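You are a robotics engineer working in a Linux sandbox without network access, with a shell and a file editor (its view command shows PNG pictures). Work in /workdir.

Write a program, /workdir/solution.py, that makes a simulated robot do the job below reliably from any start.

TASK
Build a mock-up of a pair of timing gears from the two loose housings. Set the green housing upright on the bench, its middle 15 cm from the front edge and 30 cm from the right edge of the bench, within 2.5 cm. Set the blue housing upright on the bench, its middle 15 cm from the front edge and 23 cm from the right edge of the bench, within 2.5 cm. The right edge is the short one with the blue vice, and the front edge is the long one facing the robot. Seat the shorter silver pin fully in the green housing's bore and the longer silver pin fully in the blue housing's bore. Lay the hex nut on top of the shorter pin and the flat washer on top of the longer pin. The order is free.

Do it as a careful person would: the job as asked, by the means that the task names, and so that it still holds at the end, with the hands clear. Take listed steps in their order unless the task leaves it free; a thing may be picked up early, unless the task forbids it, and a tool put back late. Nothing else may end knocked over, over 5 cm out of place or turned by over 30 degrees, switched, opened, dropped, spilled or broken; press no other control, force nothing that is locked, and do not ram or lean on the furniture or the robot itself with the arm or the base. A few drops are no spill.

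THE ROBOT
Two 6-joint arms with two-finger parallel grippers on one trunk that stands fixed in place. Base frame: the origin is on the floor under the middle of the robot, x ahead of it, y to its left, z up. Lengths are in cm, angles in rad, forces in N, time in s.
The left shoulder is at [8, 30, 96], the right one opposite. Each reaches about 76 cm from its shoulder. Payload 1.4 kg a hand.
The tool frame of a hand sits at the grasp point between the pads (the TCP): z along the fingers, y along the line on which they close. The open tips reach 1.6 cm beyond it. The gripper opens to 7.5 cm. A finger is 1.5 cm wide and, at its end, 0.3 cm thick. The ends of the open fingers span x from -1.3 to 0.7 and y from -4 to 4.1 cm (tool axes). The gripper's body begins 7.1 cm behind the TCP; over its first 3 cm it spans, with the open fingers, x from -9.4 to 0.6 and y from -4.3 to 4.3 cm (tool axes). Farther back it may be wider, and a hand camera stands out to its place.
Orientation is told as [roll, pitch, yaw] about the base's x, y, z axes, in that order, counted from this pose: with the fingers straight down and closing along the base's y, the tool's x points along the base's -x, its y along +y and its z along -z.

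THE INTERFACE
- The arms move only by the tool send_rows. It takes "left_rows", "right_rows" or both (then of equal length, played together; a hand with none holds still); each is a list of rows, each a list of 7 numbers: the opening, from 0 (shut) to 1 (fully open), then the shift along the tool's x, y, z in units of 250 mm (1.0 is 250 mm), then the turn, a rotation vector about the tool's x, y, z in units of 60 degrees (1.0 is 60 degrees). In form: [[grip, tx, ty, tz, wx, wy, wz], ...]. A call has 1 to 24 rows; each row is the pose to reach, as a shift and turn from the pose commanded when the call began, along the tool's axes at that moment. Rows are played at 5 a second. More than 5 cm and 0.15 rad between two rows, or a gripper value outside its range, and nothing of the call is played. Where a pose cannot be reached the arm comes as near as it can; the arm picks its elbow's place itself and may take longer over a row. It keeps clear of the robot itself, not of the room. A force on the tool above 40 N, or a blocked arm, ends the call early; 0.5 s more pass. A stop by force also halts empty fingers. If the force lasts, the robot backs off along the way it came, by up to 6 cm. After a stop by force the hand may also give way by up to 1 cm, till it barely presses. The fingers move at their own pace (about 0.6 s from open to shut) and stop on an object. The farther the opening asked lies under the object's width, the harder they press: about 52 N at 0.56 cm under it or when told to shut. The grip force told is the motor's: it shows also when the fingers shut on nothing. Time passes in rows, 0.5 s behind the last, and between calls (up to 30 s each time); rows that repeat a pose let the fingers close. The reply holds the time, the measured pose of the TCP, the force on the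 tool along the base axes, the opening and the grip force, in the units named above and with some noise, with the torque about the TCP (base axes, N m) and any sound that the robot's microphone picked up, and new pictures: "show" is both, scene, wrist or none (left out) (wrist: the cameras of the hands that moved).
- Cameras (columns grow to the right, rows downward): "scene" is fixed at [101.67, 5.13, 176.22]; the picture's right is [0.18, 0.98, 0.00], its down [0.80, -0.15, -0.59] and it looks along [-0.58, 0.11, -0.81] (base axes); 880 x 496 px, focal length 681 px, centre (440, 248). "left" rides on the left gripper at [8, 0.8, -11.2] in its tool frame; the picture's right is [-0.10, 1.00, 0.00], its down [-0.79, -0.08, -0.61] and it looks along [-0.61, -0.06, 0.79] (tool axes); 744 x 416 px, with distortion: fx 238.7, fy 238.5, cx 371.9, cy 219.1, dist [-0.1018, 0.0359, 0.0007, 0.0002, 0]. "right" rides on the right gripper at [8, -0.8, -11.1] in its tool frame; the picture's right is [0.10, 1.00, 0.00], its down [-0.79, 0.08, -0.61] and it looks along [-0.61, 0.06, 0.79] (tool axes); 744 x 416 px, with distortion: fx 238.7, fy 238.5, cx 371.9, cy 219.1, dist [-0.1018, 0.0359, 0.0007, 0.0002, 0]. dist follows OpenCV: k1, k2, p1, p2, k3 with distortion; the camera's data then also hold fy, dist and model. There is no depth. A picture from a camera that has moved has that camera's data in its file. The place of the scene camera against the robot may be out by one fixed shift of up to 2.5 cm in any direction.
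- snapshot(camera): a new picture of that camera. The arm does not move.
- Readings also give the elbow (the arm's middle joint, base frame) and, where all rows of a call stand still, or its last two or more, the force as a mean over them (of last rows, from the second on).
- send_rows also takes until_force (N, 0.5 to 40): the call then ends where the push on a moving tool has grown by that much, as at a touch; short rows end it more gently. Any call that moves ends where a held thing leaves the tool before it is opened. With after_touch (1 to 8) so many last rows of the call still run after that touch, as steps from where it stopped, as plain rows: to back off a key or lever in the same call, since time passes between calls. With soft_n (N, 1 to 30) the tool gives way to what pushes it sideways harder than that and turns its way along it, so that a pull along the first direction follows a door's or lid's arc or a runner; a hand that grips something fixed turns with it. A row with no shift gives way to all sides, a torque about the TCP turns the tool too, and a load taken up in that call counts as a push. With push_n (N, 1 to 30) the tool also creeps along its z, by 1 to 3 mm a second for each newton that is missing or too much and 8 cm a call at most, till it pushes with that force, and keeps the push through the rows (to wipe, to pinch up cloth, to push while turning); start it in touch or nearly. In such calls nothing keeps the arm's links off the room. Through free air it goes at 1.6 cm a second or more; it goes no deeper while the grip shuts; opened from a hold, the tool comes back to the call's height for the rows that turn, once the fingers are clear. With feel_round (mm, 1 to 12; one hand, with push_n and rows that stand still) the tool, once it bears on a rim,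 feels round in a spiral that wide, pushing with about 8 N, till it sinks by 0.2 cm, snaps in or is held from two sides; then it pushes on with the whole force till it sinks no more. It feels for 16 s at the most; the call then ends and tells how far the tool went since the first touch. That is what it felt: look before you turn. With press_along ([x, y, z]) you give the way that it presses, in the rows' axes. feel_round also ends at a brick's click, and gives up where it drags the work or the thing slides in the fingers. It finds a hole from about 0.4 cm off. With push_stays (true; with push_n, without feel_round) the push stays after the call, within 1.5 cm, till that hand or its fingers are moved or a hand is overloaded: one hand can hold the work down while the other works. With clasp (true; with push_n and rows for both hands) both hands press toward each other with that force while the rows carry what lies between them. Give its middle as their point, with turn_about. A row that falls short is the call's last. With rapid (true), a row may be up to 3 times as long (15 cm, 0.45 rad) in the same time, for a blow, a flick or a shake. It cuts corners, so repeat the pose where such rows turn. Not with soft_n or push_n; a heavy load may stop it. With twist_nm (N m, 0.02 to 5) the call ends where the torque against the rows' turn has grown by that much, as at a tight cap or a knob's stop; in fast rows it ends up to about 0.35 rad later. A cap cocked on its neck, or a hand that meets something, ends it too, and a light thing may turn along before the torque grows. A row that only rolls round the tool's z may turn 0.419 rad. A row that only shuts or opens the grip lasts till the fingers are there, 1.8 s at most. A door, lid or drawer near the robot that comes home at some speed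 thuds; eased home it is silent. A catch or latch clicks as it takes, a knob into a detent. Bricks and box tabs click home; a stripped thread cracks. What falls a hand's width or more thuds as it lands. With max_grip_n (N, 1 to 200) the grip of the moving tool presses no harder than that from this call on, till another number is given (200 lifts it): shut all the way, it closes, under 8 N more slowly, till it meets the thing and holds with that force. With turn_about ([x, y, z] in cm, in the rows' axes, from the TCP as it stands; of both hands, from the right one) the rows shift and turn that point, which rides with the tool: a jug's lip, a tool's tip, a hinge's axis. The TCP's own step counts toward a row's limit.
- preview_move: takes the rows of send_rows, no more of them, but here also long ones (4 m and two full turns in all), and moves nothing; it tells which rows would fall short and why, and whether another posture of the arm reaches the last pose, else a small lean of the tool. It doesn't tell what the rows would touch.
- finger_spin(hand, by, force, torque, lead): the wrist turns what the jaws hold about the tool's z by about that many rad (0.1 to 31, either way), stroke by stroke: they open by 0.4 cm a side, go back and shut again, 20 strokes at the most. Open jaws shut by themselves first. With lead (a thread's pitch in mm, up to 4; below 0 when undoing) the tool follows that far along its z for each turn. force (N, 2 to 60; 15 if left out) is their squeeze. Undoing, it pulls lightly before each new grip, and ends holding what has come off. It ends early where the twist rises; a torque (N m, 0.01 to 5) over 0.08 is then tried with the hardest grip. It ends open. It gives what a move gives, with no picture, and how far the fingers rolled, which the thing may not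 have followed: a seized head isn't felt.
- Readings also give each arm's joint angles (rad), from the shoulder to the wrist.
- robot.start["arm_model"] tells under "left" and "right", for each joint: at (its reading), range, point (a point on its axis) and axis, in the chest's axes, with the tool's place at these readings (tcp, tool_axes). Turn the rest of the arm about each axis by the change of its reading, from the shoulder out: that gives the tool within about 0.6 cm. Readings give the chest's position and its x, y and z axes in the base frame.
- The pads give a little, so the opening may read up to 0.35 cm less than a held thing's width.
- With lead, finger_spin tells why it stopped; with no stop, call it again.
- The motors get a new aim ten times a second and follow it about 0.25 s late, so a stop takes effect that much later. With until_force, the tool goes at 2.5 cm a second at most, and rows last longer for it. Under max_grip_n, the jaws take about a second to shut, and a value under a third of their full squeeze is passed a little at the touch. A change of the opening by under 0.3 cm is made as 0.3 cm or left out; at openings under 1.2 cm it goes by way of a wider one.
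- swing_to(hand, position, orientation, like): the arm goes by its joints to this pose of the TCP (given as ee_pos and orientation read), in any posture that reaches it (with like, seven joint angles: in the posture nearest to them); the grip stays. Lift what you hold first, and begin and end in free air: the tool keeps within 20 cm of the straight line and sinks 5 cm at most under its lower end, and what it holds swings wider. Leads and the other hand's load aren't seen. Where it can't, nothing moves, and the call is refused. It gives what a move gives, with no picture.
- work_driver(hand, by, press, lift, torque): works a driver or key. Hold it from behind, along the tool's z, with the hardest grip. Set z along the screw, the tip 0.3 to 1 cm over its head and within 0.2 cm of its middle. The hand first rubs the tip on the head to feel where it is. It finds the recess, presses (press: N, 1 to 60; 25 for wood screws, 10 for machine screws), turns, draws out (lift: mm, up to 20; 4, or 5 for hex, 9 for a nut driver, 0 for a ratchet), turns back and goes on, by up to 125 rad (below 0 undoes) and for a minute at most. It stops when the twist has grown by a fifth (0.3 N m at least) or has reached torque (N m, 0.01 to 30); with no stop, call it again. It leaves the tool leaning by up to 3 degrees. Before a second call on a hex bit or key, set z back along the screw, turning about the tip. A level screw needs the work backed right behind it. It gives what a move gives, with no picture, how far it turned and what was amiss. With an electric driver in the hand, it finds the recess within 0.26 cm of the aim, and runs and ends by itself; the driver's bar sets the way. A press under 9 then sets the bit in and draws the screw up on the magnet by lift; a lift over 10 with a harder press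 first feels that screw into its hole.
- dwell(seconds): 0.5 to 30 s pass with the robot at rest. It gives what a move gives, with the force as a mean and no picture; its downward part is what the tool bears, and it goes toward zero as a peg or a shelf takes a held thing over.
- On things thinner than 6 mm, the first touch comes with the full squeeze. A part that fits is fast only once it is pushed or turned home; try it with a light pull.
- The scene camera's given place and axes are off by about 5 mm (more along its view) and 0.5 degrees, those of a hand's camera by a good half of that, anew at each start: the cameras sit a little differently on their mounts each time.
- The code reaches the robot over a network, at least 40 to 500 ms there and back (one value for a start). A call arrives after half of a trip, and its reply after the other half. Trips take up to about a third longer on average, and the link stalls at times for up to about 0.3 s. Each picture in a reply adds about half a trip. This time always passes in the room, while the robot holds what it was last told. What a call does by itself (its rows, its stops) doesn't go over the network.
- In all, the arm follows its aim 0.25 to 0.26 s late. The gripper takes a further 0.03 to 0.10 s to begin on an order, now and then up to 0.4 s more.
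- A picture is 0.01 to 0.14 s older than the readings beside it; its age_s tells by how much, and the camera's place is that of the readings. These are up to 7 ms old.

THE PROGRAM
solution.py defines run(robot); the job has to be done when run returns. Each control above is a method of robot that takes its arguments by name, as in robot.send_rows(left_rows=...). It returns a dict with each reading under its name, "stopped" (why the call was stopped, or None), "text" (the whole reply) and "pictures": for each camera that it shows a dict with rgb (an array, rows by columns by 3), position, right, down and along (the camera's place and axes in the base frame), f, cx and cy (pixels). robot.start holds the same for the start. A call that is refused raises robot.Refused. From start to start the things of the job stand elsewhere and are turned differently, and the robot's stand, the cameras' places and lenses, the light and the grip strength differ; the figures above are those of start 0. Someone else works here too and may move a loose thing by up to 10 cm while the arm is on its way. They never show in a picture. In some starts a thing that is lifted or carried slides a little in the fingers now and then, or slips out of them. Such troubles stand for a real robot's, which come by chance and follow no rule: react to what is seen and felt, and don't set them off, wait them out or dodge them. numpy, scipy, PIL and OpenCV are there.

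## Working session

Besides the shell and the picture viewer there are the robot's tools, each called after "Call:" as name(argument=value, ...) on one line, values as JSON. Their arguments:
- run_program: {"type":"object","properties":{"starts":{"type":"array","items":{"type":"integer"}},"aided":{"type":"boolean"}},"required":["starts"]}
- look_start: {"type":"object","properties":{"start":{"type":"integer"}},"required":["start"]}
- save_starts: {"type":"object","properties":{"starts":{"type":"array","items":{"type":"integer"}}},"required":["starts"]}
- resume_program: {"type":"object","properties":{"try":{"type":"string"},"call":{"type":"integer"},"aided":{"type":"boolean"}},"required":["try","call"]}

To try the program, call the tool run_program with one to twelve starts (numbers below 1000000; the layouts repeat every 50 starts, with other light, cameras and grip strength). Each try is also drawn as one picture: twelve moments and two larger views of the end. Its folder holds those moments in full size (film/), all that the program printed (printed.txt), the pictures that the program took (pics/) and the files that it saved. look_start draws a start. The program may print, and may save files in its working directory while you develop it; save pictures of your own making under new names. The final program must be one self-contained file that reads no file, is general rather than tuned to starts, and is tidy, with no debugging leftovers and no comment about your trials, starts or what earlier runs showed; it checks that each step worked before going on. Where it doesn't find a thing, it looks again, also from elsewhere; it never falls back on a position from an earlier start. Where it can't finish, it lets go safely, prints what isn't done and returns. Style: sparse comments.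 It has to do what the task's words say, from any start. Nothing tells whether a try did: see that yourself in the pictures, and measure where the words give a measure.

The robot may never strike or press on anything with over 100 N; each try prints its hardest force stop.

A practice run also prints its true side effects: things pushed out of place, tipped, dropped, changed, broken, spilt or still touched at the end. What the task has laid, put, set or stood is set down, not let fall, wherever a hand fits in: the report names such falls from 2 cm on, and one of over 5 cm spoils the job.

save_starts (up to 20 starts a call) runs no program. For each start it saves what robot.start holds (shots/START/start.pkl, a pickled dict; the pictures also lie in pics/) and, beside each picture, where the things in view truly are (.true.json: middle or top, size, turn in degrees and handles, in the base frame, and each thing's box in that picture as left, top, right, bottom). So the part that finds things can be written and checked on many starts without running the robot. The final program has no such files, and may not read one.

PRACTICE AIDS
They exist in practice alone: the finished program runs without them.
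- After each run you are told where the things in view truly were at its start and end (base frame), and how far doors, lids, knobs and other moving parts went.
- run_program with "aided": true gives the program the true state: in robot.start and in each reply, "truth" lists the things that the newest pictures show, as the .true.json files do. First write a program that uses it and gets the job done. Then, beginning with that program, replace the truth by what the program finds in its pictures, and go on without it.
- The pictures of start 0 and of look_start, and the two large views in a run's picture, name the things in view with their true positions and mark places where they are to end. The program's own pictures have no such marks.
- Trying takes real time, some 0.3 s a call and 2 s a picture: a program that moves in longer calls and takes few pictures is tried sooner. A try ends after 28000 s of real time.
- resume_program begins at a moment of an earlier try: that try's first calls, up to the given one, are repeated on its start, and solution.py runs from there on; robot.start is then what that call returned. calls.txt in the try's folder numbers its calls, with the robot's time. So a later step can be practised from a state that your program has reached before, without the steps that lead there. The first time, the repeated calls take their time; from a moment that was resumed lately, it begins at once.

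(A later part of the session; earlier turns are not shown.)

```bash
cd /workdir && cat src/g_plan.py src/h_job.py
```

```text
# ---------------------------------------------------------------- planning

FINGER = np.array([[0.6, 0.3, 1.6], [-0.4, 0.3, 1.6], [0.7, 0.5, 0.2], [-1.7, 0.4, 0.2], [0.7, 0.8, -1.4],
                   [-1.5, 0.8, -1.4], [-3.6, 0.6, -1.4], [0.7, 1.7, -3.2], [-2.4, 1.7, -3.2], [-5.5, 1.2, -3.2],
                   [0.7, 2.3, -4.8], [-3, 2.3, -4.8], [-7, 2.3, -4.8]])
BODY = np.array([[x, y, z, 1.0] for x in (-0.3, -4.3, -8.4) for y in (-3.4, 0, 3.4) for z in (-6.5, -10)]
                + [[8, 0, -11.2, 3.0], [4, 0, -12, 2.5]])

# The point of the pads (tool x, z) that goes on the part's axis, the tips' height over its foot, the squeeze.
GRIP = {"green": (-0.1, 0.9, 1.0, 40), "blue": (-0.1, 0.9, 1.05, 40), "short": (-0.2, 0.6, 2.6, 200),
        "long": (-0.2, 0.6, 3.1, 200), "nut": (0.1, 1.3, 0.15, 25), "washer": (0.1, 1.5, 0.0, 20)}


def width(kind):
    return 1.6 if kind == "nut" else 2 * SIZE[kind][0]


def hand_balls(opening):
    """The hand's outside as balls (x, y, z, radius) in the tool frame."""
    finger = np.c_[FINGER + [0, opening / 2, 0], np.zeros(len(FINGER))]
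    return np.vstack([finger, finger * [1, -1, 1, 1], BODY])


def grip_pose(kind, foot, yaw, tilt):
    x, z, tips, _ = GRIP[kind]
    if kind == "washer":  # of leaning fingers, only the lowest corner reaches it
        x += min(1.2 * tilt, 0.45)
    R = hand_turn(yaw, tilt)
    return foot - R @ [x, 0, z] * [1, 1, 0] + UP * (tips - (R @ FINGER[0])[2]), R


def columns(kind, p, R):
    """Upright cylinders (x, y, radius, top) that cover a part."""
    radius, height = SIZE[kind]
    out = [[*(p + R[:, 2] * z)[:2], radius, p[2] + max(z * R[2, 2] + radius * norm(R[:2, 2]), 0)]
           for z in np.linspace(0, height, 3)]
    if kind in HOUSINGS:
        corners = p + np.c_[grid([-1.7, 1.7], [-1.2, 1.2]), np.zeros(4)] @ R.T
        out += [[x, y, 1.45, z + FLANGE[2]] for x, y, z in corners]
    return np.array(out)


def gaps(balls, p, R, obstacles):
    """From each ball of a hand at this pose to each obstacle: the gap sideways and the gap above it."""
    centres, radii = p + balls[:, :3] @ R.T, balls[:, 3:]
    return (norm(centres[:, None, :2] - obstacles[:, :2]) - obstacles[:, 2] - radii,
            centres[:, 2:] - obstacles[:, 3] - radii)


def load_balls(kind, pose, tool):
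    """The foot of a part as balls in the frame of the tool that holds it."""
    points = np.c_[square(1, 1)[:, :2] * [2.2, 1.7], np.full(9, 0.7)] if kind in HOUSINGS else np.zeros((1, 3))
    if kind not in HOUSINGS:
        points = np.vstack([points, ring(SIZE[kind][0], 0, 3).reshape(-1, 3)])
    return np.c_[(pose[0] + points @ pose[1].T - tool[0]) @ tool[1], points[:, 2]]


def best_yaw(arm, kind, stands, yaws, obstacles, back, load=np.zeros((0, 4))):
    """The cost and yaw of the best way to hold the hand at a part in all these stands (foot, tilt), or None."""
    balls, options = np.vstack([load, hand_balls(width(kind) + 1.6)]), []
    for yaw in yaws:
        poses = [grip_pose(kind, foot, yaw, tilt) for foot, tilt in stands]
        room = min(np.maximum(*gaps(balls, p, R, obstacles)).min() for p, R in poses)
        centres = np.array([p + balls[:, :3] @ R.T for p, R in poses])
        room = min(room, (centres[..., 2] - balls[:, 3])[:, -2:].min() - BENCH)
        deep = (centres[..., 0] + balls[:, 3])[centres[..., 2] < BENCH + 12].max() - max(back, stands[0][0][0] + 1)
        if room > 0.1:
            cost = 0.5 * wrap(yaw - arm.bearing(stands[0][0])) ** 2 + max(1.2 - room, 0) ** 2 + 0.3 * max(deep, 0)
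            options.append((cost, yaw, poses[0]))
    for cost, yaw, (p, R) in sorted(options, key=lambda option: option[0])[:6]:
        margin = min(arm.margin(p + UP * lift, R) for lift in (0, 4))
        if margin > 0.03:
            return cost + 6 * max(0.4 - margin, 0) ** 2, yaw
    return None


def route(start, end, balls, obstacles, floor, front):
    """Two level legs from above start to above end, the first as low as may be, the second over what is in the way."""
    (p0, R0), (p1, R1) = start, end
    turn = rotvec(R1 @ R0.T)
    t = np.linspace(0, 1, int(max(norm(p1 - p0) / 1.2, norm(turn) / 0.06)) + 2)
    turns, best = [rot(s * turn) @ R0 for s in t], None
    at_start = gaps(balls, p0, R0, obstacles)[0]
    wanted = np.where(at_start > 0.5, np.minimum(at_start - 0.2, 1.5), 1.5)
    for bend in (0, 0.15, -0.15, 0.3, -0.3, 0.5, -0.5):
        for skew in (1, 0.6, 1.6):
            path = p0 + np.outer(t, p1 - p0) + np.outer(bend * np.sin(np.pi * t ** skew), np.cross(UP, p1 - p0))
            path[:, 2] = floor
            path[-1, 2] = max(floor, p1[2])
            for p, R in zip(path, turns):
                sideways, above = gaps(balls, p, R, obstacles)
                p[2] += np.max(1.2 - above[sideways < wanted], initial=0)
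            split = np.argmax(np.r_[path[1:, 2], np.inf] > path[0, 2] + 0.5) + 1
            path[:split, 2], path[split:, 2] = path[:split, 2].max(), path[:, 2].max()
            astray = path[:, 0].max() - max(p0[0], p1[0]) + max(min(p0[0], p1[0], front + 6) - path[:, 0].min(), 0)
            cost = (path[:, 2].mean() + path[:, 2].max()) / 2 + 3 * abs(bend) + 2 * astray
            if best is None or cost < best[0]:
                poses = list(zip(path, turns))
                best = cost, [leg for leg in (poses[:split], poses[split:]) if leg]
    return best[1]


# ---------------------------------------------------------------- looking about

class Trouble(Exception):
    pass


class Scout(World):
    def travel(self, arm, p, R):
        """Takes the empty hand over everything to this pose, once the other hand is out of the way."""
        for other in self.arms:
            if other is not arm and norm(p - self.rest(arm)) > 4:
                self.park(other)
        here, turned = arm.pose()
        high = BENCH + 10
        if here[2] < high - 2:
            arm.follow([(here + UP * 2.5, turned), (arm.within_reach(np.r_[here[:2], high], turned), turned)], 2.0)
        arm.grip = 1.0
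        over = [(arm.within_reach(np.r_[p[:2], high], R), R)] if p[2] < high and norm((p - here)[:2]) > 4 else []
        if not arm.follow(over + [(p, R)], 3.5):
            raise Trouble(f"the {arm.name} arm met something")

    def rest(self, arm):
        return np.array([27, arm.pivots[0, 1] * 1.1, BENCH + 18])

    def park(self, arm):
        if norm(arm.pose()[0] - self.rest(arm)) > 4:
            self.travel(arm, self.rest(arm), hand_turn(0, 0.1))

    def peer(self, spot, targets=(), swing=0.0, back=0.0, height=10):
        """Looks at a spot with the nearer hand's camera, so that it shows short of the fingertips."""
        arm = min(self.arms, key=lambda arm: norm(spot - arm.pivots[0]))
        for tilt in np.arange(0.1 + back, 0.9, 0.08):
            R = hand_turn(arm.bearing(spot) + swing, tilt)
            eye, ray = R @ [8, 0, -11.2], R @ [-5.5, 0, 12.8]
            p = spot - eye + ray * (height + eye[2] + BENCH - spot[2]) / ray[2]
            if arm.margin(p, R) > 0.15:
                break
        self.travel(arm, arm.within_reach(p, R), R)
        return self.look(arm, targets, edges=True)

    def overview(self):
        for arm in self.arms:
            self.park(arm)
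        return self.look(edges=True)

    def sweep(self):
        """Views of the whole area: the scene's, then the hands' along the front and farther back."""
        yield self.overview()
        yield self.overview()
        low, high = self.area()
        for x, ys in ((11, (0.14, 0.36, 0.56, 0.76)), (22, (0.7, 0.42, 0.2))):
            for y in ys:
                yield self.peer(on_bench([low[0] + x, low[1] + y * (high[1] - low[1])]), height=13)

    def confirm(self, part):
        """Looks closely at where the part should be, from several sides; follows it if it is nearby."""
        for swing, back in ((0, 0.1), (0.6, 0.3), (-0.6, 0.2), (0, 0.4)):
            spot = self.place(part)
            view = self.peer(spot + UP * SIZE[part.kind][1] / 2, [part], swing, back)
            if part in view.seen:
                return True
            if spot[2] < BENCH + 1:
                self.search(view, part, spot)
            elif self.below(part)[0].known:
                self.follow_along(part, self.below(part)[0], 0.35)
        part.rejected.append(on_bench(self.place(part)))
        part.known = False
        return False

    def find(self, part):
        """Searches ever more widely until a close view shows the part."""
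        self.say("find", part.kind)
        if part.known and self.confirm(part):
            return
        part.rejected = []
        for view in self.sweep():
            if self.search(view, part) and self.confirm(part):
                return
        raise Trouble("it was not found")

    def find_corner(self):
        inside = np.min([self.place(part)[:2] for part in self.known()] or [[50, -10]], 0) - 2
        views = [self.overview()]
        for offset in ([-2, -4], [-2, 10], [4, -8], [-6, 0], [-4, 20], [0, -14]):
            views.append(self.peer(on_bench(inside + offset), height=14))
            front = find_edge(views, 0, inside[0], (inside[1], inside[1] + 45))
            right = front and find_edge(views, 1, inside[1], (front + 2, front + 24))
            if len(views) > 2 and right is not None:
                self.estimate.reset("corner", [front, right], [1.0, 1.0])
                self.fit_edges(views[-1])
                return
        raise Trouble("the bench's edges were not found")


# ---------------------------------------------------------------- the job

class Job(Scout):
    LEAN = 0.24
    TRIES = 5

    def obstacles(self, *but):
        standing = [part for part in self.known() if part.holder is None and part not in but]
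        return np.vstack([np.zeros(4)] + [columns(part.kind, *self.pose(part)) for part in standing])

    def below(self, part):
        """The parts that this one belongs on, from the top down."""
        under = self.parts.get(GOES_ON.get(part.kind))
        return [under] + self.below(under) if under else []

    def goal(self, part):
        if part.kind in HOUSINGS:  # a little apart, so that one flange can't land on the other
            return on_bench(self.corner() + FROM_EDGES[part.kind] + [0, 0.3 if part.kind == "green" else -0.3])
        under = self.below(part)[0]
        return self.place(under) + UP * (0 if part.kind in PINS else SIZE[under.kind][1])

    def riders(self, part):
        """The parts that stand in or on this one, from the top down."""
        above = RINGS + PINS * (part.kind in HOUSINGS) if part.kind not in RINGS else ()
        return [other for other in map(self.parts.get, above) if other.known and not other.holder
                and norm((self.place(other) - self.place(part))[:2]) < 1.2]

    def in_place(self, part):
        if not part.known or part.holder or not all(self.in_place(under) for under in self.below(part)[:1]):
            return False
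        miss = self.place(part) - self.goal(part)
        slack = 0.7 if part.kind in PINS else 1.7 if self.riders(part) else 1.1
        return norm(miss[:2]) < slack and abs(miss[2]) < 0.3

    def spare_spots(self, part):
        """Free places on the bench, the nearest first."""
        spots = on_bench(self.corner() + grid(np.arange(6, 21, 2.0), np.arange(8, 55, 2.0)))
        taken = [self.place(other) for other in self.known() if other is not part]
        taken += [self.goal(self.parts[kind]) for kind in HOUSINGS]
        room = norm(spots[:, None] - on_bench(taken)).min(1)
        return spots[np.argsort(norm(spots - self.place(part)) + 6 * np.maximum(9 - room, 0))[:8]]

    def put_way(self, part, arm, tilt, load, spot):
        """The cost, yaw and lean for setting the part down at a spot, or else at its goal; or None."""
        foot = self.goal(part) if spot is None else spot
        under, options = self.below(part)[:1] if spot is None else [], []
        yaws = arm.bearing(foot) + np.radians(np.arange(-60, 61, 10))
        for lean in np.radians([0, 5, 10, 15] if part.kind == "washer" else [0]):
            stands = [(foot, tilt + lean)]
            if under and part.kind in PINS:
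                stands.append((foot + UP * (SIZE[under[0].kind][1] - 1), tilt + self.LEAN))
            way = best_yaw(arm, part.kind, stands, yaws, self.obstacles(part, *under), self.corner()[0] + 26, load)
            options += [(way[0] + 5 * lean ** 2, way[1], lean)] if way else []
        return min(options, default=None)

    def plan(self, part, spot):
        """The arm, its tilt and yaw for taking the part, and the yaw and lean for setting it down; or None."""
        (foot, R), best = self.pose(part), (np.inf,)
        obstacles = self.obstacles(part, *self.below(part)[:int(foot[2] > BENCH + 1)])
        for arm in self.arms:
            for tilt in np.radians(np.arange(10, 56, 5)):
                cost = (12 if part.kind == "washer" else 1.5) * tilt ** 2
                if cost > best[0]:
                    break
                yaws = arm.bearing(foot) + np.radians(np.arange(-70, 71, 10))
                if part.kind == "nut":
                    yaws = np.arctan2(R[1, 0], R[0, 0]) + np.radians(np.arange(0, 360, 60))
                take = best_yaw(arm, part.kind, [(foot, tilt)], yaws, obstacles, self.corner()[0] + 26)
                if take:
                    load = load_balls(part.kind, (foot, R), grip_pose(part.kind, foot, take[1], tilt))
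                    put = self.put_way(part, arm, tilt, load, spot)
                    if put and cost + take[0] + put[0] < best[0]:
                        best = cost + take[0] + put[0], arm, tilt, take[1], *put[1:]
        self.say("plan", part.kind, spot, len(best) > 1 and best[1].name, np.degrees(best[2:]), "cost %.2f" % best[0])
        return best[1:] or None

    def take(self, part, arm, tilt, yaw, trusted):
        """Grips the part; gives False, with nothing touched, if it doesn't show where it should be."""
        def pose(lift=0.0):
            p, R = grip_pose(part.kind, self.place(part), yaw, tilt)
            return p + UP * lift, R

        def still_there():
            return (part in self.look(arm, [part]).seen or trusted) and norm(pose()[0] - p) < 1.5

        p, R = pose()
        self.travel(arm, arm.within_reach(np.r_[p[:2], max(BENCH + 8.5, p[2] + 3)], R), R)
        if not still_there():
            return False
        arm.grip = (width(part.kind) + 2.6) / 7.5
        if not arm.follow([pose(3.0), pose(1.3)], 1.2):
            raise Trouble("the hand met something above it")
        if not still_there():
            return False
        arm.grip = (width(part.kind) + 1.6) / 7.5
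        hover = 0.35 * (part.kind in RINGS)  # tips that touch the bench can't be shifted sideways
        arm.shift([pose(max(hover + 0.1, 0.3))])
        arm.settle(*pose(hover), 0.12, 0.15, 0.15)
        if part.kind == "washer":
            arm.touch_down(arm.pose()[0][2] - pose()[0][2])
        elif hover:
            arm.settle(*pose(), 0.4, 0.12, 0.3, 3)
        self.say("at", arm.pose()[0] - pose()[0])
        arm.set_grip(0, GRIP[part.kind][3])
        self.say("grip", arm.opening)
        if abs(arm.opening - width(part.kind) + 0.1) > 0.3:
            part.sure = part.turn_known = False
            self.estimate.fade(part.kind, 1, [0.4, 0.4, 0, 0, 0, 0])
            self.back_off(arm, part)
            raise Trouble("the grip missed it")
        self.hold(part, arm)
        return True

    def back_off(self, arm, part):
        arm.set_grip(max(width(part.kind) + 1.6, arm.opening + 1))
        p, R = arm.pose()
        arm.follow([(p + UP * 1.5, R), (p + UP * 2.8 - 1.5 * R[:, 2], R)], 0.8)
        self.estimate.fade(arm.blocks[1], 0, arm.SWAY)

    def aimed(self, part, foot, yaw, lean=0.0):
        """The tool's pose that stands the held part there, tipped by lean over its edge nearest the hand."""
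        (tool, turned), (p, R) = part.holder.pose(), self.pose(part)
        righting = np.cross(R[:, 2], UP)
        upright = rot(righting / max(1, norm(righting) / 0.6)) @ turned
        upright = rot(UP * wrap(yaw - np.arctan2(upright[1, 1], upright[0, 1]) + np.pi / 2)) @ upright
        edge = rot(UP * yaw) @ [-SIZE[part.kind][0], 0, 0]
        tip = rot(rot(UP * yaw) @ [0, -lean, 0])
        return foot + edge - tip @ (upright @ turned.T @ (p - tool) + edge), tip @ upright

    def check_grip(self, part):
        if part.holder.opening < width(part.kind) - 0.6:
            self.say("slipped", part.holder.opening, self.place(part))
            self.let_go(part, BENCH, 1.0)
            part.named = part.turn_known = False
            raise Trouble("it slipped out")

    def carry(self, part, p, R):
        """Lifts the part and takes it, as low as the other parts allow, to above this pose of the tool."""
        arm = part.holder
        balls = np.vstack([hand_balls(arm.opening), load_balls(part.kind, self.pose(part), arm.pose())])
        for leg in route(arm.pose(), (p, R), balls, self.obstacles(), arm.pose()[0][2] + 1.4, self.corner()[0]):
            self.say("leg", len(leg), leg[0][0][2] - arm.pose()[0][2])
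            done = arm.rise(leg[0][0][2]) and arm.follow(leg, 1.3)
            self.check_grip(part)
            if not done:
                raise Trouble("it met something on the way")

    def watch(self, part, housing=None):
        """Sees how the part sits in the fingers, and that the housing that it goes to is still there."""
        self.estimate.fade(part.kind, 1, [0.04, 0, 0.04, 0, 0.01, 0])
        view = self.look(part.holder, [part] + self.below(part))
        if part not in view.seen:
            self.estimate.fade(part.kind, 1, [0.3, 0, 0.3, 0, 0.1, 0])
            self.track(view, [part], [part])
        if housing and housing not in view.seen:
            if not self.search(view, housing, self.place(housing)) or not self.in_place(housing):
                housing.sure = False
                raise Trouble(f"the {housing.kind} housing has moved")

    def release(self, part, level):
        arm = part.holder
        self.check_grip(part)
        self.say("down", self.place(part) - self.goal(part))
        self.let_go(part, level)
        self.back_off(arm, part)
        self.look(arm, [part] + self.below(part))
        self.say("left", self.place(part) - self.goal(part), part.sure)

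    def set_down(self, part, yaw, lean, spot):
        arm, under = part.holder, self.below(part) if spot is None else []

        def pose(lift):
            return self.aimed(part, (self.goal(part) if spot is None else spot) + UP * lift, yaw, lean)

        self.carry(part, *pose(1.3))
        self.watch(part, *under[-1:])
        if self.place(part)[2] - (self.goal(part) if under else on_bench([0, 0]))[2] > 2:
            arm.follow([pose(1.2)], 0.6)
            self.watch(part)
        arm.shift([pose(0.5)])
        if under:
            self.watch(part)
            arm.settle(*pose(0.4), 0.1)
        arm.settle(*pose(0.03), 0.3 if under else 0.5, 0.12, 1, 3)
        self.release(part, self.goal(part)[2] if under else BENCH)

    def insert(self, pin, yaw):
        """Dips the leaning pin's edge in the bore, draws it to the wall, which centres the housing, and rights it."""
        arm, housing = pin.holder, self.below(pin)[0]
        rim, outward = SIZE[housing.kind][1], rot(UP * yaw)[:, 0]

        def pose(out, lift, lean=self.LEAN):
            return self.aimed(pin, self.place(housing) + outward * out + UP * (rim + lift), yaw, lean)

        def height():
            return self.place(pin)[2] - BENCH

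        self.carry(pin, *pose(0.45, 1.4, 0))
        for out in (0.45, 0.6, 0.35):
            self.watch(pin, housing)
            arm.follow([pose(out, 1.2)], 0.6)
            self.watch(pin)
            arm.shift([pose(out, 0.5)])
            self.watch(pin)
            arm.settle(*pose(out, 0.25), 0.12)
            self.say("hover", self.rel(pin, yaw))
            arm.settle(*pose(out, -0.25), 0.3, 0.1, 1, 3)
            self.say("dip", self.rel(pin, yaw))
            arm.settle(*pose(-0.2, -0.65), 0.2, 0.15, 1, 3)
            self.say("swept", self.rel(pin, yaw))
            if height() < rim - 0.05:
                arm.shift([pose(-0.3, -1.0, self.LEAN / 2), pose(-0.3, -1.5, 0)], 0.25)
                self.say("upright", self.rel(pin, yaw))
            self.check_grip(pin)
            if height() < rim - 0.5:
                arm.settle(*pose(0, -rim, 0), 0.4, 0.15, 1, 3)
                if height() < 0.5:
                    self.follow_along(housing, pin, 0.3)
                    return self.release(pin, BENCH)
            p, R = arm.pose()
            arm.follow([(p + UP * (rim + 1.4 - height()), R)], 0.4)
            arm.rise(arm.pose()[0][2] + rim + 1.4 - height())
            self.check_grip(pin)
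            self.estimate.fade(housing.kind, 1, [0.4, 0.4, 0, 0, 0, 0.15])
            self.estimate.fade(pin.kind, 1, [0.1, 0, 0.1, 0, 0.04, 0])
            self.estimate.fade(arm.blocks[1], 0, arm.SWAY)
            arm.shift([pose(0.45, 1.6, 0)], 0.6)
        raise Trouble("it doesn't go into the bore")

    def move(self, part, spot=None):
        """Takes the part to a spot on the bench, or else to its goal."""
        for trusted in (False, False, True):
            plan = self.plan(part, spot)
            if plan is None:
                raise Trouble("no hand can take it there")
            arm, part.tilt, take, put, lean = plan
            if self.take(part, arm, part.tilt, take, trusted):
                if part.kind in PINS and spot is None:
                    return self.insert(part, put)
                return self.set_down(part, put, lean, spot)
            self.find(part)
        raise Trouble("it doesn't stay where it was seen")

    def in_the_way(self, part):
        """A part that has to be moved before this one can go to its place."""
        others = [other for other in self.known() if other is not part and not self.in_place(other)]
        if part.kind in HOUSINGS:
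            reach = {other: 3.7 + (3.4 if other.kind in HOUSINGS else SIZE[other.kind][0]) for other in others}
            blocking = [other for other in others if norm((self.place(other) - self.goal(part))[:2]) < reach[other]]
            for other in self.riders(part) + blocking:
                return (self.riders(other) + [other])[0]
        if others and self.plan(part, None) is None:
            ends = on_bench([self.place(part), self.goal(part)])
            return min(others, key=lambda other: norm(self.place(other) - ends).min())
        return None

    def advance(self, part):
        other = self.in_the_way(part)
        if other is None:
            return self.move(part)
        for spot in self.spare_spots(other):
            if self.plan(other, spot):
                return self.move(other, spot)
        raise Trouble(f"the {NAMES[other.kind]} is in the way")

    def put_aside(self, part):
        """Stands a held part on a free spot, or failing that lowers it as far as it goes and lets go."""
        arm = part.holder
        try:
            load = load_balls(part.kind, self.pose(part), arm.pose())
            for spot in self.spare_spots(part):
                put = self.put_way(part, arm, part.tilt, load, spot)
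                if put:
                    return self.set_down(part, *put[1:], spot)
        except Trouble:
            if part.holder is None:
                return
        p, R = arm.pose()
        arm.follow([(p - UP * (self.place(part)[2] - BENCH + 0.3), R)], 0.4)
        self.let_go(part, BENCH, 1.0)
        self.back_off(arm, part)

    def attempt(self, action, part):
        try:
            action(part)
        except Trouble as trouble:
            self.say("TROUBLE", part.kind, trouble)
            part.failures.append(str(trouble))
            for held in self.known():
                if held.holder:
                    self.put_aside(held)

    def work(self):
        parts = list(self.parts.values())
        for part in parts[:2]:
            self.attempt(self.find, part)
        self.find_corner()
        inspected = False
        for turn in range(40):
            self.overview()
            for part in parts:
                if not part.sure and len(part.failures) < self.TRIES:
                    self.attempt(self.find, part)
            if turn == 0:
                self.peer(on_bench(self.corner() + [9, 7]), height=13)
                self.say("corner", self.corner())
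            ready = [part for part in parts if part.sure and len(part.failures) < self.TRIES and not self.in_place(part)
                     and all(self.in_place(under) for under in self.below(part))]
            if ready:
                inspected = False
                self.attempt(self.advance, min(ready, key=lambda part: (part.kind in RINGS, len(part.failures))))
            elif all(part.sure or len(part.failures) >= self.TRIES for part in parts):
                if inspected:
                    return
                inspected = True
                for part in parts:
                    part.sure = False


def run(robot):
    job = Job(robot)
    try:
        job.work()
        for arm in job.arms:
            job.park(arm)
    except (Trouble, robot.Refused) as trouble:
        print("Stopped:", trouble)
    for part in job.parts.values():
        if job.corner() is None or not (part.sure and job.in_place(part)):
            print(f"Not done: the {NAMES[part.kind]} is not in its place", *[f"({why})" for why in part.failures[-1:]])
```

```bash
cd /workdir && cat src/f_world.py src/d_filter.py
```

```text
# ---------------------------------------------------------------- what is known of the parts

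class Part:
    """Its pose is a block of the filter: a foot point and a small turn on top of .turn, in its holder's frame."""

    def __init__(self, kind):
        self.kind = kind
        self.holder, self.turn = None, np.eye(3)
        self.tilt = 0.0  # of the fingers that took it
        self.known = False  # it has a place in the filter
        self.named = False  # a close view has shown that the thing there is this part
        self.sure = False  # a close view has shown it there, and none has missed it since
        self.turn_known = False
        self.rejected, self.failures = [], []


class World:
    FOUND = {"blue": 0.52, "green": 0.52, "long": 0.45, "short": 0.45, "nut": 0.38, "washer": 0.3}

    def __init__(self, robot):
        self.robot = robot
        self.estimate = Filter()
        self.estimate.reset("scene", 0, [0.008] * 3 + [1.4] * 3)
        self.arms = [Arm(robot, name, self.estimate) for name in ("right", "left")]
        self.parts = {kind: Part(kind) for kind in SIZE}

    def known(self):
        return [part for part in self.parts.values() if part.known]

    def corner(self):
        """Where the bench's front and right edges meet; None until they are found."""
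        return self.estimate.x[self.estimate.at["corner"]] if "corner" in self.estimate.at else None

    def area(self):
        """Where to search: the front right of the bench, or all that the arms reach."""
        corner = self.corner()
        return ([28, -45], [68, 45]) if corner is None else (corner - 1, corner + [34, 74])

    def pose(self, part, x=None):
        x = self.estimate.x if x is None else x
        block = x[self.estimate.at[part.kind]]
        p, R = block[:3], rot(block[3:]) @ part.turn
        if part.holder is None:
            return p, R
        tool, turned = part.holder.pose(x)
        return tool + turned @ p, turned @ R

    def place(self, part):
        return self.pose(part)[0]

    def hold(self, part, arm):
        """The fingers have shut on the part, which centres it between them and squares it to them."""
        def in_tool(x):
            (tool, turned), p = arm.pose(x), self.pose(part, x)[0]
            return np.r_[(p - tool) @ turned * [1, 0, 1], 0, 0, 0]

        turn = arm.pose()[1].T @ self.pose(part)[1]
        self.estimate.replace(part.kind, in_tool, [part.kind] + arm.blocks, [0.06, 0.03, 0.06, 0.008, 0.015, 0.03])
        axis = turn[:, 2]
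        part.holder, part.turn = arm, rot(np.cross(axis, unit(axis * [1, 0, 1]))) @ turn

    def let_go(self, part, level, sd=0.15):
        """The part should now stand upright with its foot at this level."""
        turn = self.pose(part)[1]
        self.estimate.replace(part.kind, lambda x: np.r_[self.pose(part, x)[0][:2], level, 0, 0, 0],
                              [part.kind] + part.holder.blocks, [sd, sd, 0, 0, 0, sd / 3])
        part.holder, part.turn, part.sure = None, rot(UP * np.arctan2(turn[1, 0], turn[0, 0])), False

    def follow_along(self, part, leader, sd):
        """The part stands on one axis with the leader."""
        i = self.estimate.at[part.kind]
        self.estimate.replace(part.kind, lambda x: np.r_[self.pose(leader, x)[0][:2], x[i[2:]]],
                              [part.kind, leader.kind] + (leader.holder.blocks if leader.holder else []),
                              [sd, sd, 0, 0, 0, sd / 2])

    def camera(self, arm, view):
        """The function that gives a view's true eye and axes from the unknowns, and the blocks that it uses."""
        if arm is not None:
            return arm.camera, list(arm.blocks)
        eye, axes, i = view.eye, view.axes, self.estimate.at["scene"]
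        return lambda x: (eye + x[i[3:]], rot(x[i[:3]]) @ axes), ["scene"]

    def aim(self, view, x):
        view.eye, view.axes = view.camera(x)
        view.hand = (*view.arm.pose(x), view.arm.opening) if view.arm else None
        view.solids = {part: self.pose(part, x) for part in self.known()}

    def look(self, arm=None, targets=(), edges=False):
        """Takes a picture with that arm's camera, or the scene's, and learns from it."""
        name = arm.name if arm else "scene"
        view = View(self.robot.snapshot(camera=name)["pictures"][name])
        view.arm = arm
        view.camera, view.blocks = self.camera(arm, view)
        if arm is None:
            self.estimate.fade("scene", 1, [0.001] * 3 + [0.1] * 3)
        elif arm.finger_views < 3 and arm.opening > 7:
            self.fit_fingers(view, arm)
        parts = [part for part in self.known() if part.named or part in targets or part.kind in HOUSINGS]
        view.seen, missed = self.track(view, parts, targets)
        for part in missed:
            part.sure &= part.kind == "washer"  # it blends in from some sides
        for part in view.seen if arm else []:
            part.sure = part.named = True
        if edges and self.corner() is not None:
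            self.fit_edges(view)
        return view

    def fit_fingers(self, view, arm):
        estimate, fingers = self.estimate, finger_outline(arm.opening)

        def predicted(x):
            eye, axes = arm.lens_in_tool(x)
            return view.lens((fingers - eye) @ axes)

        x = estimate.x
        uv = predicted(x)
        shifts = square(16, 1.0)[:, None, None, :2]
        level, inward = np.log(view.rgb.mean(2) + 25), 2 * normals(uv)
        darker = np.clip(sample(level, uv + shifts - inward) - sample(level, uv + shifts + inward), -0.4, 0.4)
        if darker.mean((1, 2)).max() < 0.15:
            return
        uv = uv + shifts[np.argmax(darker.mean((1, 2)))]
        for reach in (4, 3, 2):
            found, n, contrast = view.snap(uv, reach)
            x, cov = estimate.fit(lambda x: ((predicted(x) - found) * n).sum(-1).mean(-1), arm.blocks[2:], x,
                                  0.5 + 0.03 / (contrast + 0.003))
            uv = predicted(x)
        estimate.x, estimate.cov = x, cov
        arm.finger_views += 1

    def fit_edges(self, view):
        """Fits all unknowns to the pieces of the bench's edges that show."""
        corner, estimate, spots, sides = self.corner(), self.estimate, [], []
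        for axis, length in ((0, 66), (1, 24)):
            at = corner[axis] + np.arange(1.5, -1.6, -0.1)
            for start in corner[1 - axis] + np.arange(1, length, 6):
                profile = edge_profile(view, axis, at, (start, start + 6))
                spot = on_bench(np.roll([at[np.argmax(profile - 0.1 * np.abs(at - corner[axis]))], start + 3], axis))
                if profile.max() > 0.7 and view.steepness(spot) > 0.5:
                    spots.append(spot)
                    sides.append(axis)
        if len(spots) < 3:
            return
        spots, sides = np.array(spots), np.array(sides)
        rays = (spots - view.eye) @ view.axes

        def misfit(x):
            eye, axes = view.camera(x)
            d = rays @ axes.T
            hits = eye + d * (BENCH - eye[2]) / d[:, 2:]
            return hits[np.arange(len(sides)), sides] - x[estimate.at["corner"][sides]]

        self.say("edges", np.array([misfit(estimate.x)[sides == k].mean() if (sides == k).any() else np.nan for k in (0, 1)]), np.bincount(sides))
        estimate.x, estimate.cov = estimate.fit(misfit, view.blocks + ["corner"], estimate.x,
                                                0.15 / view.steepness(spots), 0.25 ** 2 * (sides == sides[:, None]))
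        self.aim(view, estimate.x)

    def mistaken(self, view, part, spot):
        """Whether the thing at this spot is rather the part's look-alike."""
        other = self.parts.get(LOOKS_LIKE.get(part.kind))
        if other is None or other.sure:
            return False
        solids, view.solids = view.solids, {key: pose for key, pose in view.solids.items() if key not in (part, other)}
        rival = likeness(view, other.kind, on_bench(spot) + square(1.2, 0.1)).max()
        own = likeness(view, part.kind, on_bench(spot) + square(0.6, 0.1)).max()
        view.solids = solids
        self.note(part, "rival", rival - own, 0)
        return rival > own

    def track(self, view, parts, targets):
        """Finds the parts near where they are expected and fits all unknowns to them; gives the seen and missed."""
        estimate = self.estimate
        x, cov = estimate.x.copy(), estimate.cov.copy()
        seen, missed = [], []
        for part in parts:
            self.aim(view, x)
            p, R = view.solids[part]
            height, names = SIZE[part.kind][1], view.blocks + [part.kind]
            edges = p + outline(part.kind, (view.eye - p) @ R, corners=False) @ R.T
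            share, scale = view.shows(edges[:, 1], part).mean(), view.pixels(p)
            sharpness = scale * min(0.8, 1.3 * view.steepness(p)) if part.kind in RINGS else scale
            faint = sharpness < 5 if view.arm else part.kind == "washer" and p[2] > BENCH + 1
            if share < 0.35 or (faint and part not in targets):
                continue

            def pixel(x, offset=np.zeros(3)):
                (eye, axes), (p, R) = view.camera(x), self.pose(part, x)
                return view.lens((p + R[:, 2] * height + offset - eye) @ axes)

            expected, slope = estimate.linear(pixel, x, names)
            spread = slope @ cov @ slope.T + np.eye(2)
            reach = np.clip(3.5 * np.sqrt(np.linalg.eigvalsh(spread)[1]) / scale, 0.8, 6)
            if reach > 2 and part.kind not in HOUSINGS and part not in targets:
                continue
            sight = unit(p - view.eye)
            across = unit(np.cross(view.axes[:, 1], sight))
            offsets = square(reach, max(0.8 / scale, reach / 30)) @ [across, np.cross(sight, across), sight]
            shifts = pixel(x, offsets) - expected
            surprise = np.sqrt((shifts @ np.linalg.inv(spread) * shifts).sum(1))
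            scores = likeness(view, part.kind, p + offsets, R, part, edges_only=part.named)
            twin = self.parts.get(LOOKS_LIKE.get(part.kind))
            if twin in view.solids and twin.sure:
                top = view.project(view.solids[twin][0] + UP * SIZE[twin.kind][1])
                scores[(norm(expected + shifts - top) < 1.3 * scale) & (surprise > 1.5)] = 0
            best = np.argmax(scores - 0.025 * np.minimum(surprise, 6))
            self.note(part, "", scores[best], surprise[best])
            ray = p + offsets[best] - view.eye
            needed = self.FOUND[part.kind] + (surprise[best] > 4.5) * (0.15 if view.arm or part.kind in HOUSINGS else 1)
            if (scores[best] < needed or view.arm and not part.named
                    and self.mistaken(view, part, view.eye + ray * (BENCH - view.eye[2]) / ray[2])):
                missed += [part] if share > 0.7 else []
                continue
            if surprise[best] > 4.5:
                doubt = [0.5, 0.05, 0.5, 0, 0.15, 0] if part.holder else [0.6, 0.6, 0, 0, 0, 0.15]
                estimate.fade(part.kind, 1, doubt)
                i = estimate.at[part.kind]
                cov[i, i] += np.square(doubt)
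                slope = estimate.linear(pixel, x, names)[1]
                spread = slope @ cov @ slope.T + np.eye(2)
            gain = cov @ slope.T @ np.linalg.inv(spread)
            x, cov = x + gain @ shifts[best], cov - gain @ slope @ cov
            seen.append(part)
        for part in list(seen):  # a ring that is up in the air shows that its pin is under it
            pin = self.parts[GOES_ON[part.kind]] if part.kind in RINGS and not part.holder else None
            if pin in parts and pin not in seen and self.place(part)[2] > BENCH + 1:
                seen.append(pin)
        self.fit_outlines(view, seen, x)
        self.aim(view, estimate.x)
        for part in seen:
            if not part.turn_known and (part.kind in HOUSINGS or part.kind == "nut"):
                p, R = view.solids.pop(part)
                if part.holder is None and view.pixels(p) > (10 if part.kind == "nut" else 0):
                    part.turn, part.turn_known = best_turn(view, part.kind, p, R), True
                    i = estimate.at[part.kind][5]
                    estimate.x[i], estimate.cov[i, i] = 0, 0.1 ** 2
                view.solids[part] = p, R
        return seen, [part for part in missed if part not in seen]

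    def fit_outlines(self, view, parts, x):
        for reach in (3, 2, 2):
            self.aim(view, x)
            pieces, sd, shared = [], [], []
            for part in parts:
                p, R = view.solids[part]
                local = outline(part.kind, (view.eye - p) @ R, part.turn_known)
                local = local[view.shows(p + local @ R.T, part).all(1)]
                if len(local) > 2:
                    found, n, contrast = view.snap(view.project(p + local @ R.T), reach)
                    pieces.append((part, local, found, n))
                    sd.append(0.4 + 0.6 * view.noise / (contrast + 1e-4))
                    outward = np.sign(((found - found.mean((0, 1))) * n).sum((1, 2)))
                    shared.append(np.c_[0.2 * n.mean(1), 0.25 * outward])
            if not pieces:
                return

            def misfit(x):
                eye, axes = view.camera(x)
                out = []
                for part, local, found, n in pieces:
                    p, R = self.pose(part, x)
                    out.append(((view.lens((p + local @ R.T - eye) @ axes) - found) * n).sum(-1).mean(-1))
                return np.concatenate(out)

            names = view.blocks + [part.kind for part in parts]
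            x, cov = self.estimate.fit(misfit, names, x, np.concatenate(sd), block_diag(*[s @ s.T for s in shared]))
        self.estimate.x, self.estimate.cov = x, cov

    def search(self, view, part, near=None):
        """Looks for a part all over the bench, or near a spot; if it is there, it is known from now on."""
        self.aim(view, self.estimate.x)
        view.solids = {other: pose for other, pose in view.solids.items() if other is not part and other.sure}
        low, high = self.area()
        if near is not None:
            low, high = np.maximum(low, near[:2] - 13), np.minimum(high, near[:2] + 13)
        spots, scores = scan(view, part.kind, low, high)
        if part.kind in RINGS:
            scores -= 0.05 * np.maximum(spots[:, 0] - self.corner()[0] - 24, 0)  # the clutter stands at the back
        for other, (p, _) in view.solids.items():
            away = norm(spots - on_bench(p))
            nested = {other.kind, part.kind} & set(HOUSINGS) and {other.kind, part.kind} & set(PINS)
            scores[(away < SIZE[other.kind][0] + SIZE[part.kind][0]) & (away > (0.7 if nested else -1))] = 0
        for p in part.rejected:
            scores[norm(spots - p) < 1.5] = 0
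        while scores.max(initial=0) > self.FOUND[part.kind] + 0.05:
            spot = spots[np.argmax(scores)]
            self.note(part, "*", scores.max(), 0)
            if not self.mistaken(view, part, spot):
                self.put(view, part, spot)
                return True
            scores[norm(spots - spot) < 2] = 0
        return False

    def put(self, view, part, spot):
        """Starts the part's block at a spot seen in this view, and as unsure as that view's pose is."""
        ray = (spot - view.eye) @ view.axes

        def where(x):
            eye, axes = view.camera(x)
            d = axes @ ray
            return np.r_[eye + d * (BENCH - eye[2]) / d[2], 0, 0, 0]

        self.estimate.reset(part.kind, 0, np.zeros(6))
        self.estimate.replace(part.kind, where, view.blocks, [0.3, 0.3, 0, 0, 0, 0])
        part.turn, part.known = np.eye(3), True
        part.named = part.sure = part.turn_known = False
        self.track(view, [part], [part])


# ---------------------------------------------------------------- estimation

class Filter:
    """An iterated Kalman filter over named blocks of unknowns."""

    def __init__(self):
        self.x, self.cov, self.at = np.zeros(0), np.zeros((0, 0)), {}

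    def reset(self, name, mean, sd):
        if name not in self.at:
            self.at[name] = np.arange(len(sd)) + len(self.x)
            self.x, self.cov = np.pad(self.x, (0, len(sd))), np.pad(self.cov, (0, len(sd)))
        self.fade(name, 0, sd)
        self.x[self.at[name]] = mean

    def fade(self, name, keep, sd):
        """Scales a block by keep and makes it less sure by sd."""
        i = self.at[name]
        self.x[i] *= keep
        self.cov[i] *= keep
        self.cov[:, i] *= keep
        self.cov[i, i] += np.square(sd)

    def sd(self, name):
        return np.sqrt(np.maximum(np.diag(self.cov)[self.at[name]], 0))

    def linear(self, function, x, names):
        value = function(x)
        slope = np.zeros((len(value), len(x)))
        for i in np.concatenate([self.at[name] for name in names]):
            if self.cov[i, i] > 0:
                nudged = x.copy()
                nudged[i] += 1e-4
                slope[:, i] = (function(nudged) - value) / 1e-4
        return value, slope

    def replace(self, name, function, names, sd):
        """A block becomes a function of the unknowns."""
        value, slope = self.linear(function, self.x, names)
        change = np.eye(len(self.x))
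        change[self.at[name]] = slope
        self.cov = change @ self.cov @ change.T
        self.x[self.at[name]] = value
        self.fade(name, 1, sd)

    def fit(self, misfit, names, x, sd, shared=0):
        """The unknowns and their covariance if misfit(x) is 0 but for noise; outliers count little."""
        value, slope = self.linear(misfit, x, names)
        wanted = slope @ (x - self.x) - value
        spread = slope @ self.cov @ slope.T + shared
        variance = np.square(sd) + np.zeros(len(value))
        for _ in range(4):
            inverse = np.linalg.inv(spread + np.diag(variance))
            variance = np.square(sd) + (variance * (inverse @ wanted)) ** 2 / 1.5
        gain = self.cov @ slope.T @ inverse
        cov = self.cov - gain @ slope @ self.cov
        return self.x + gain @ wanted, (cov + cov.T) / 2
```

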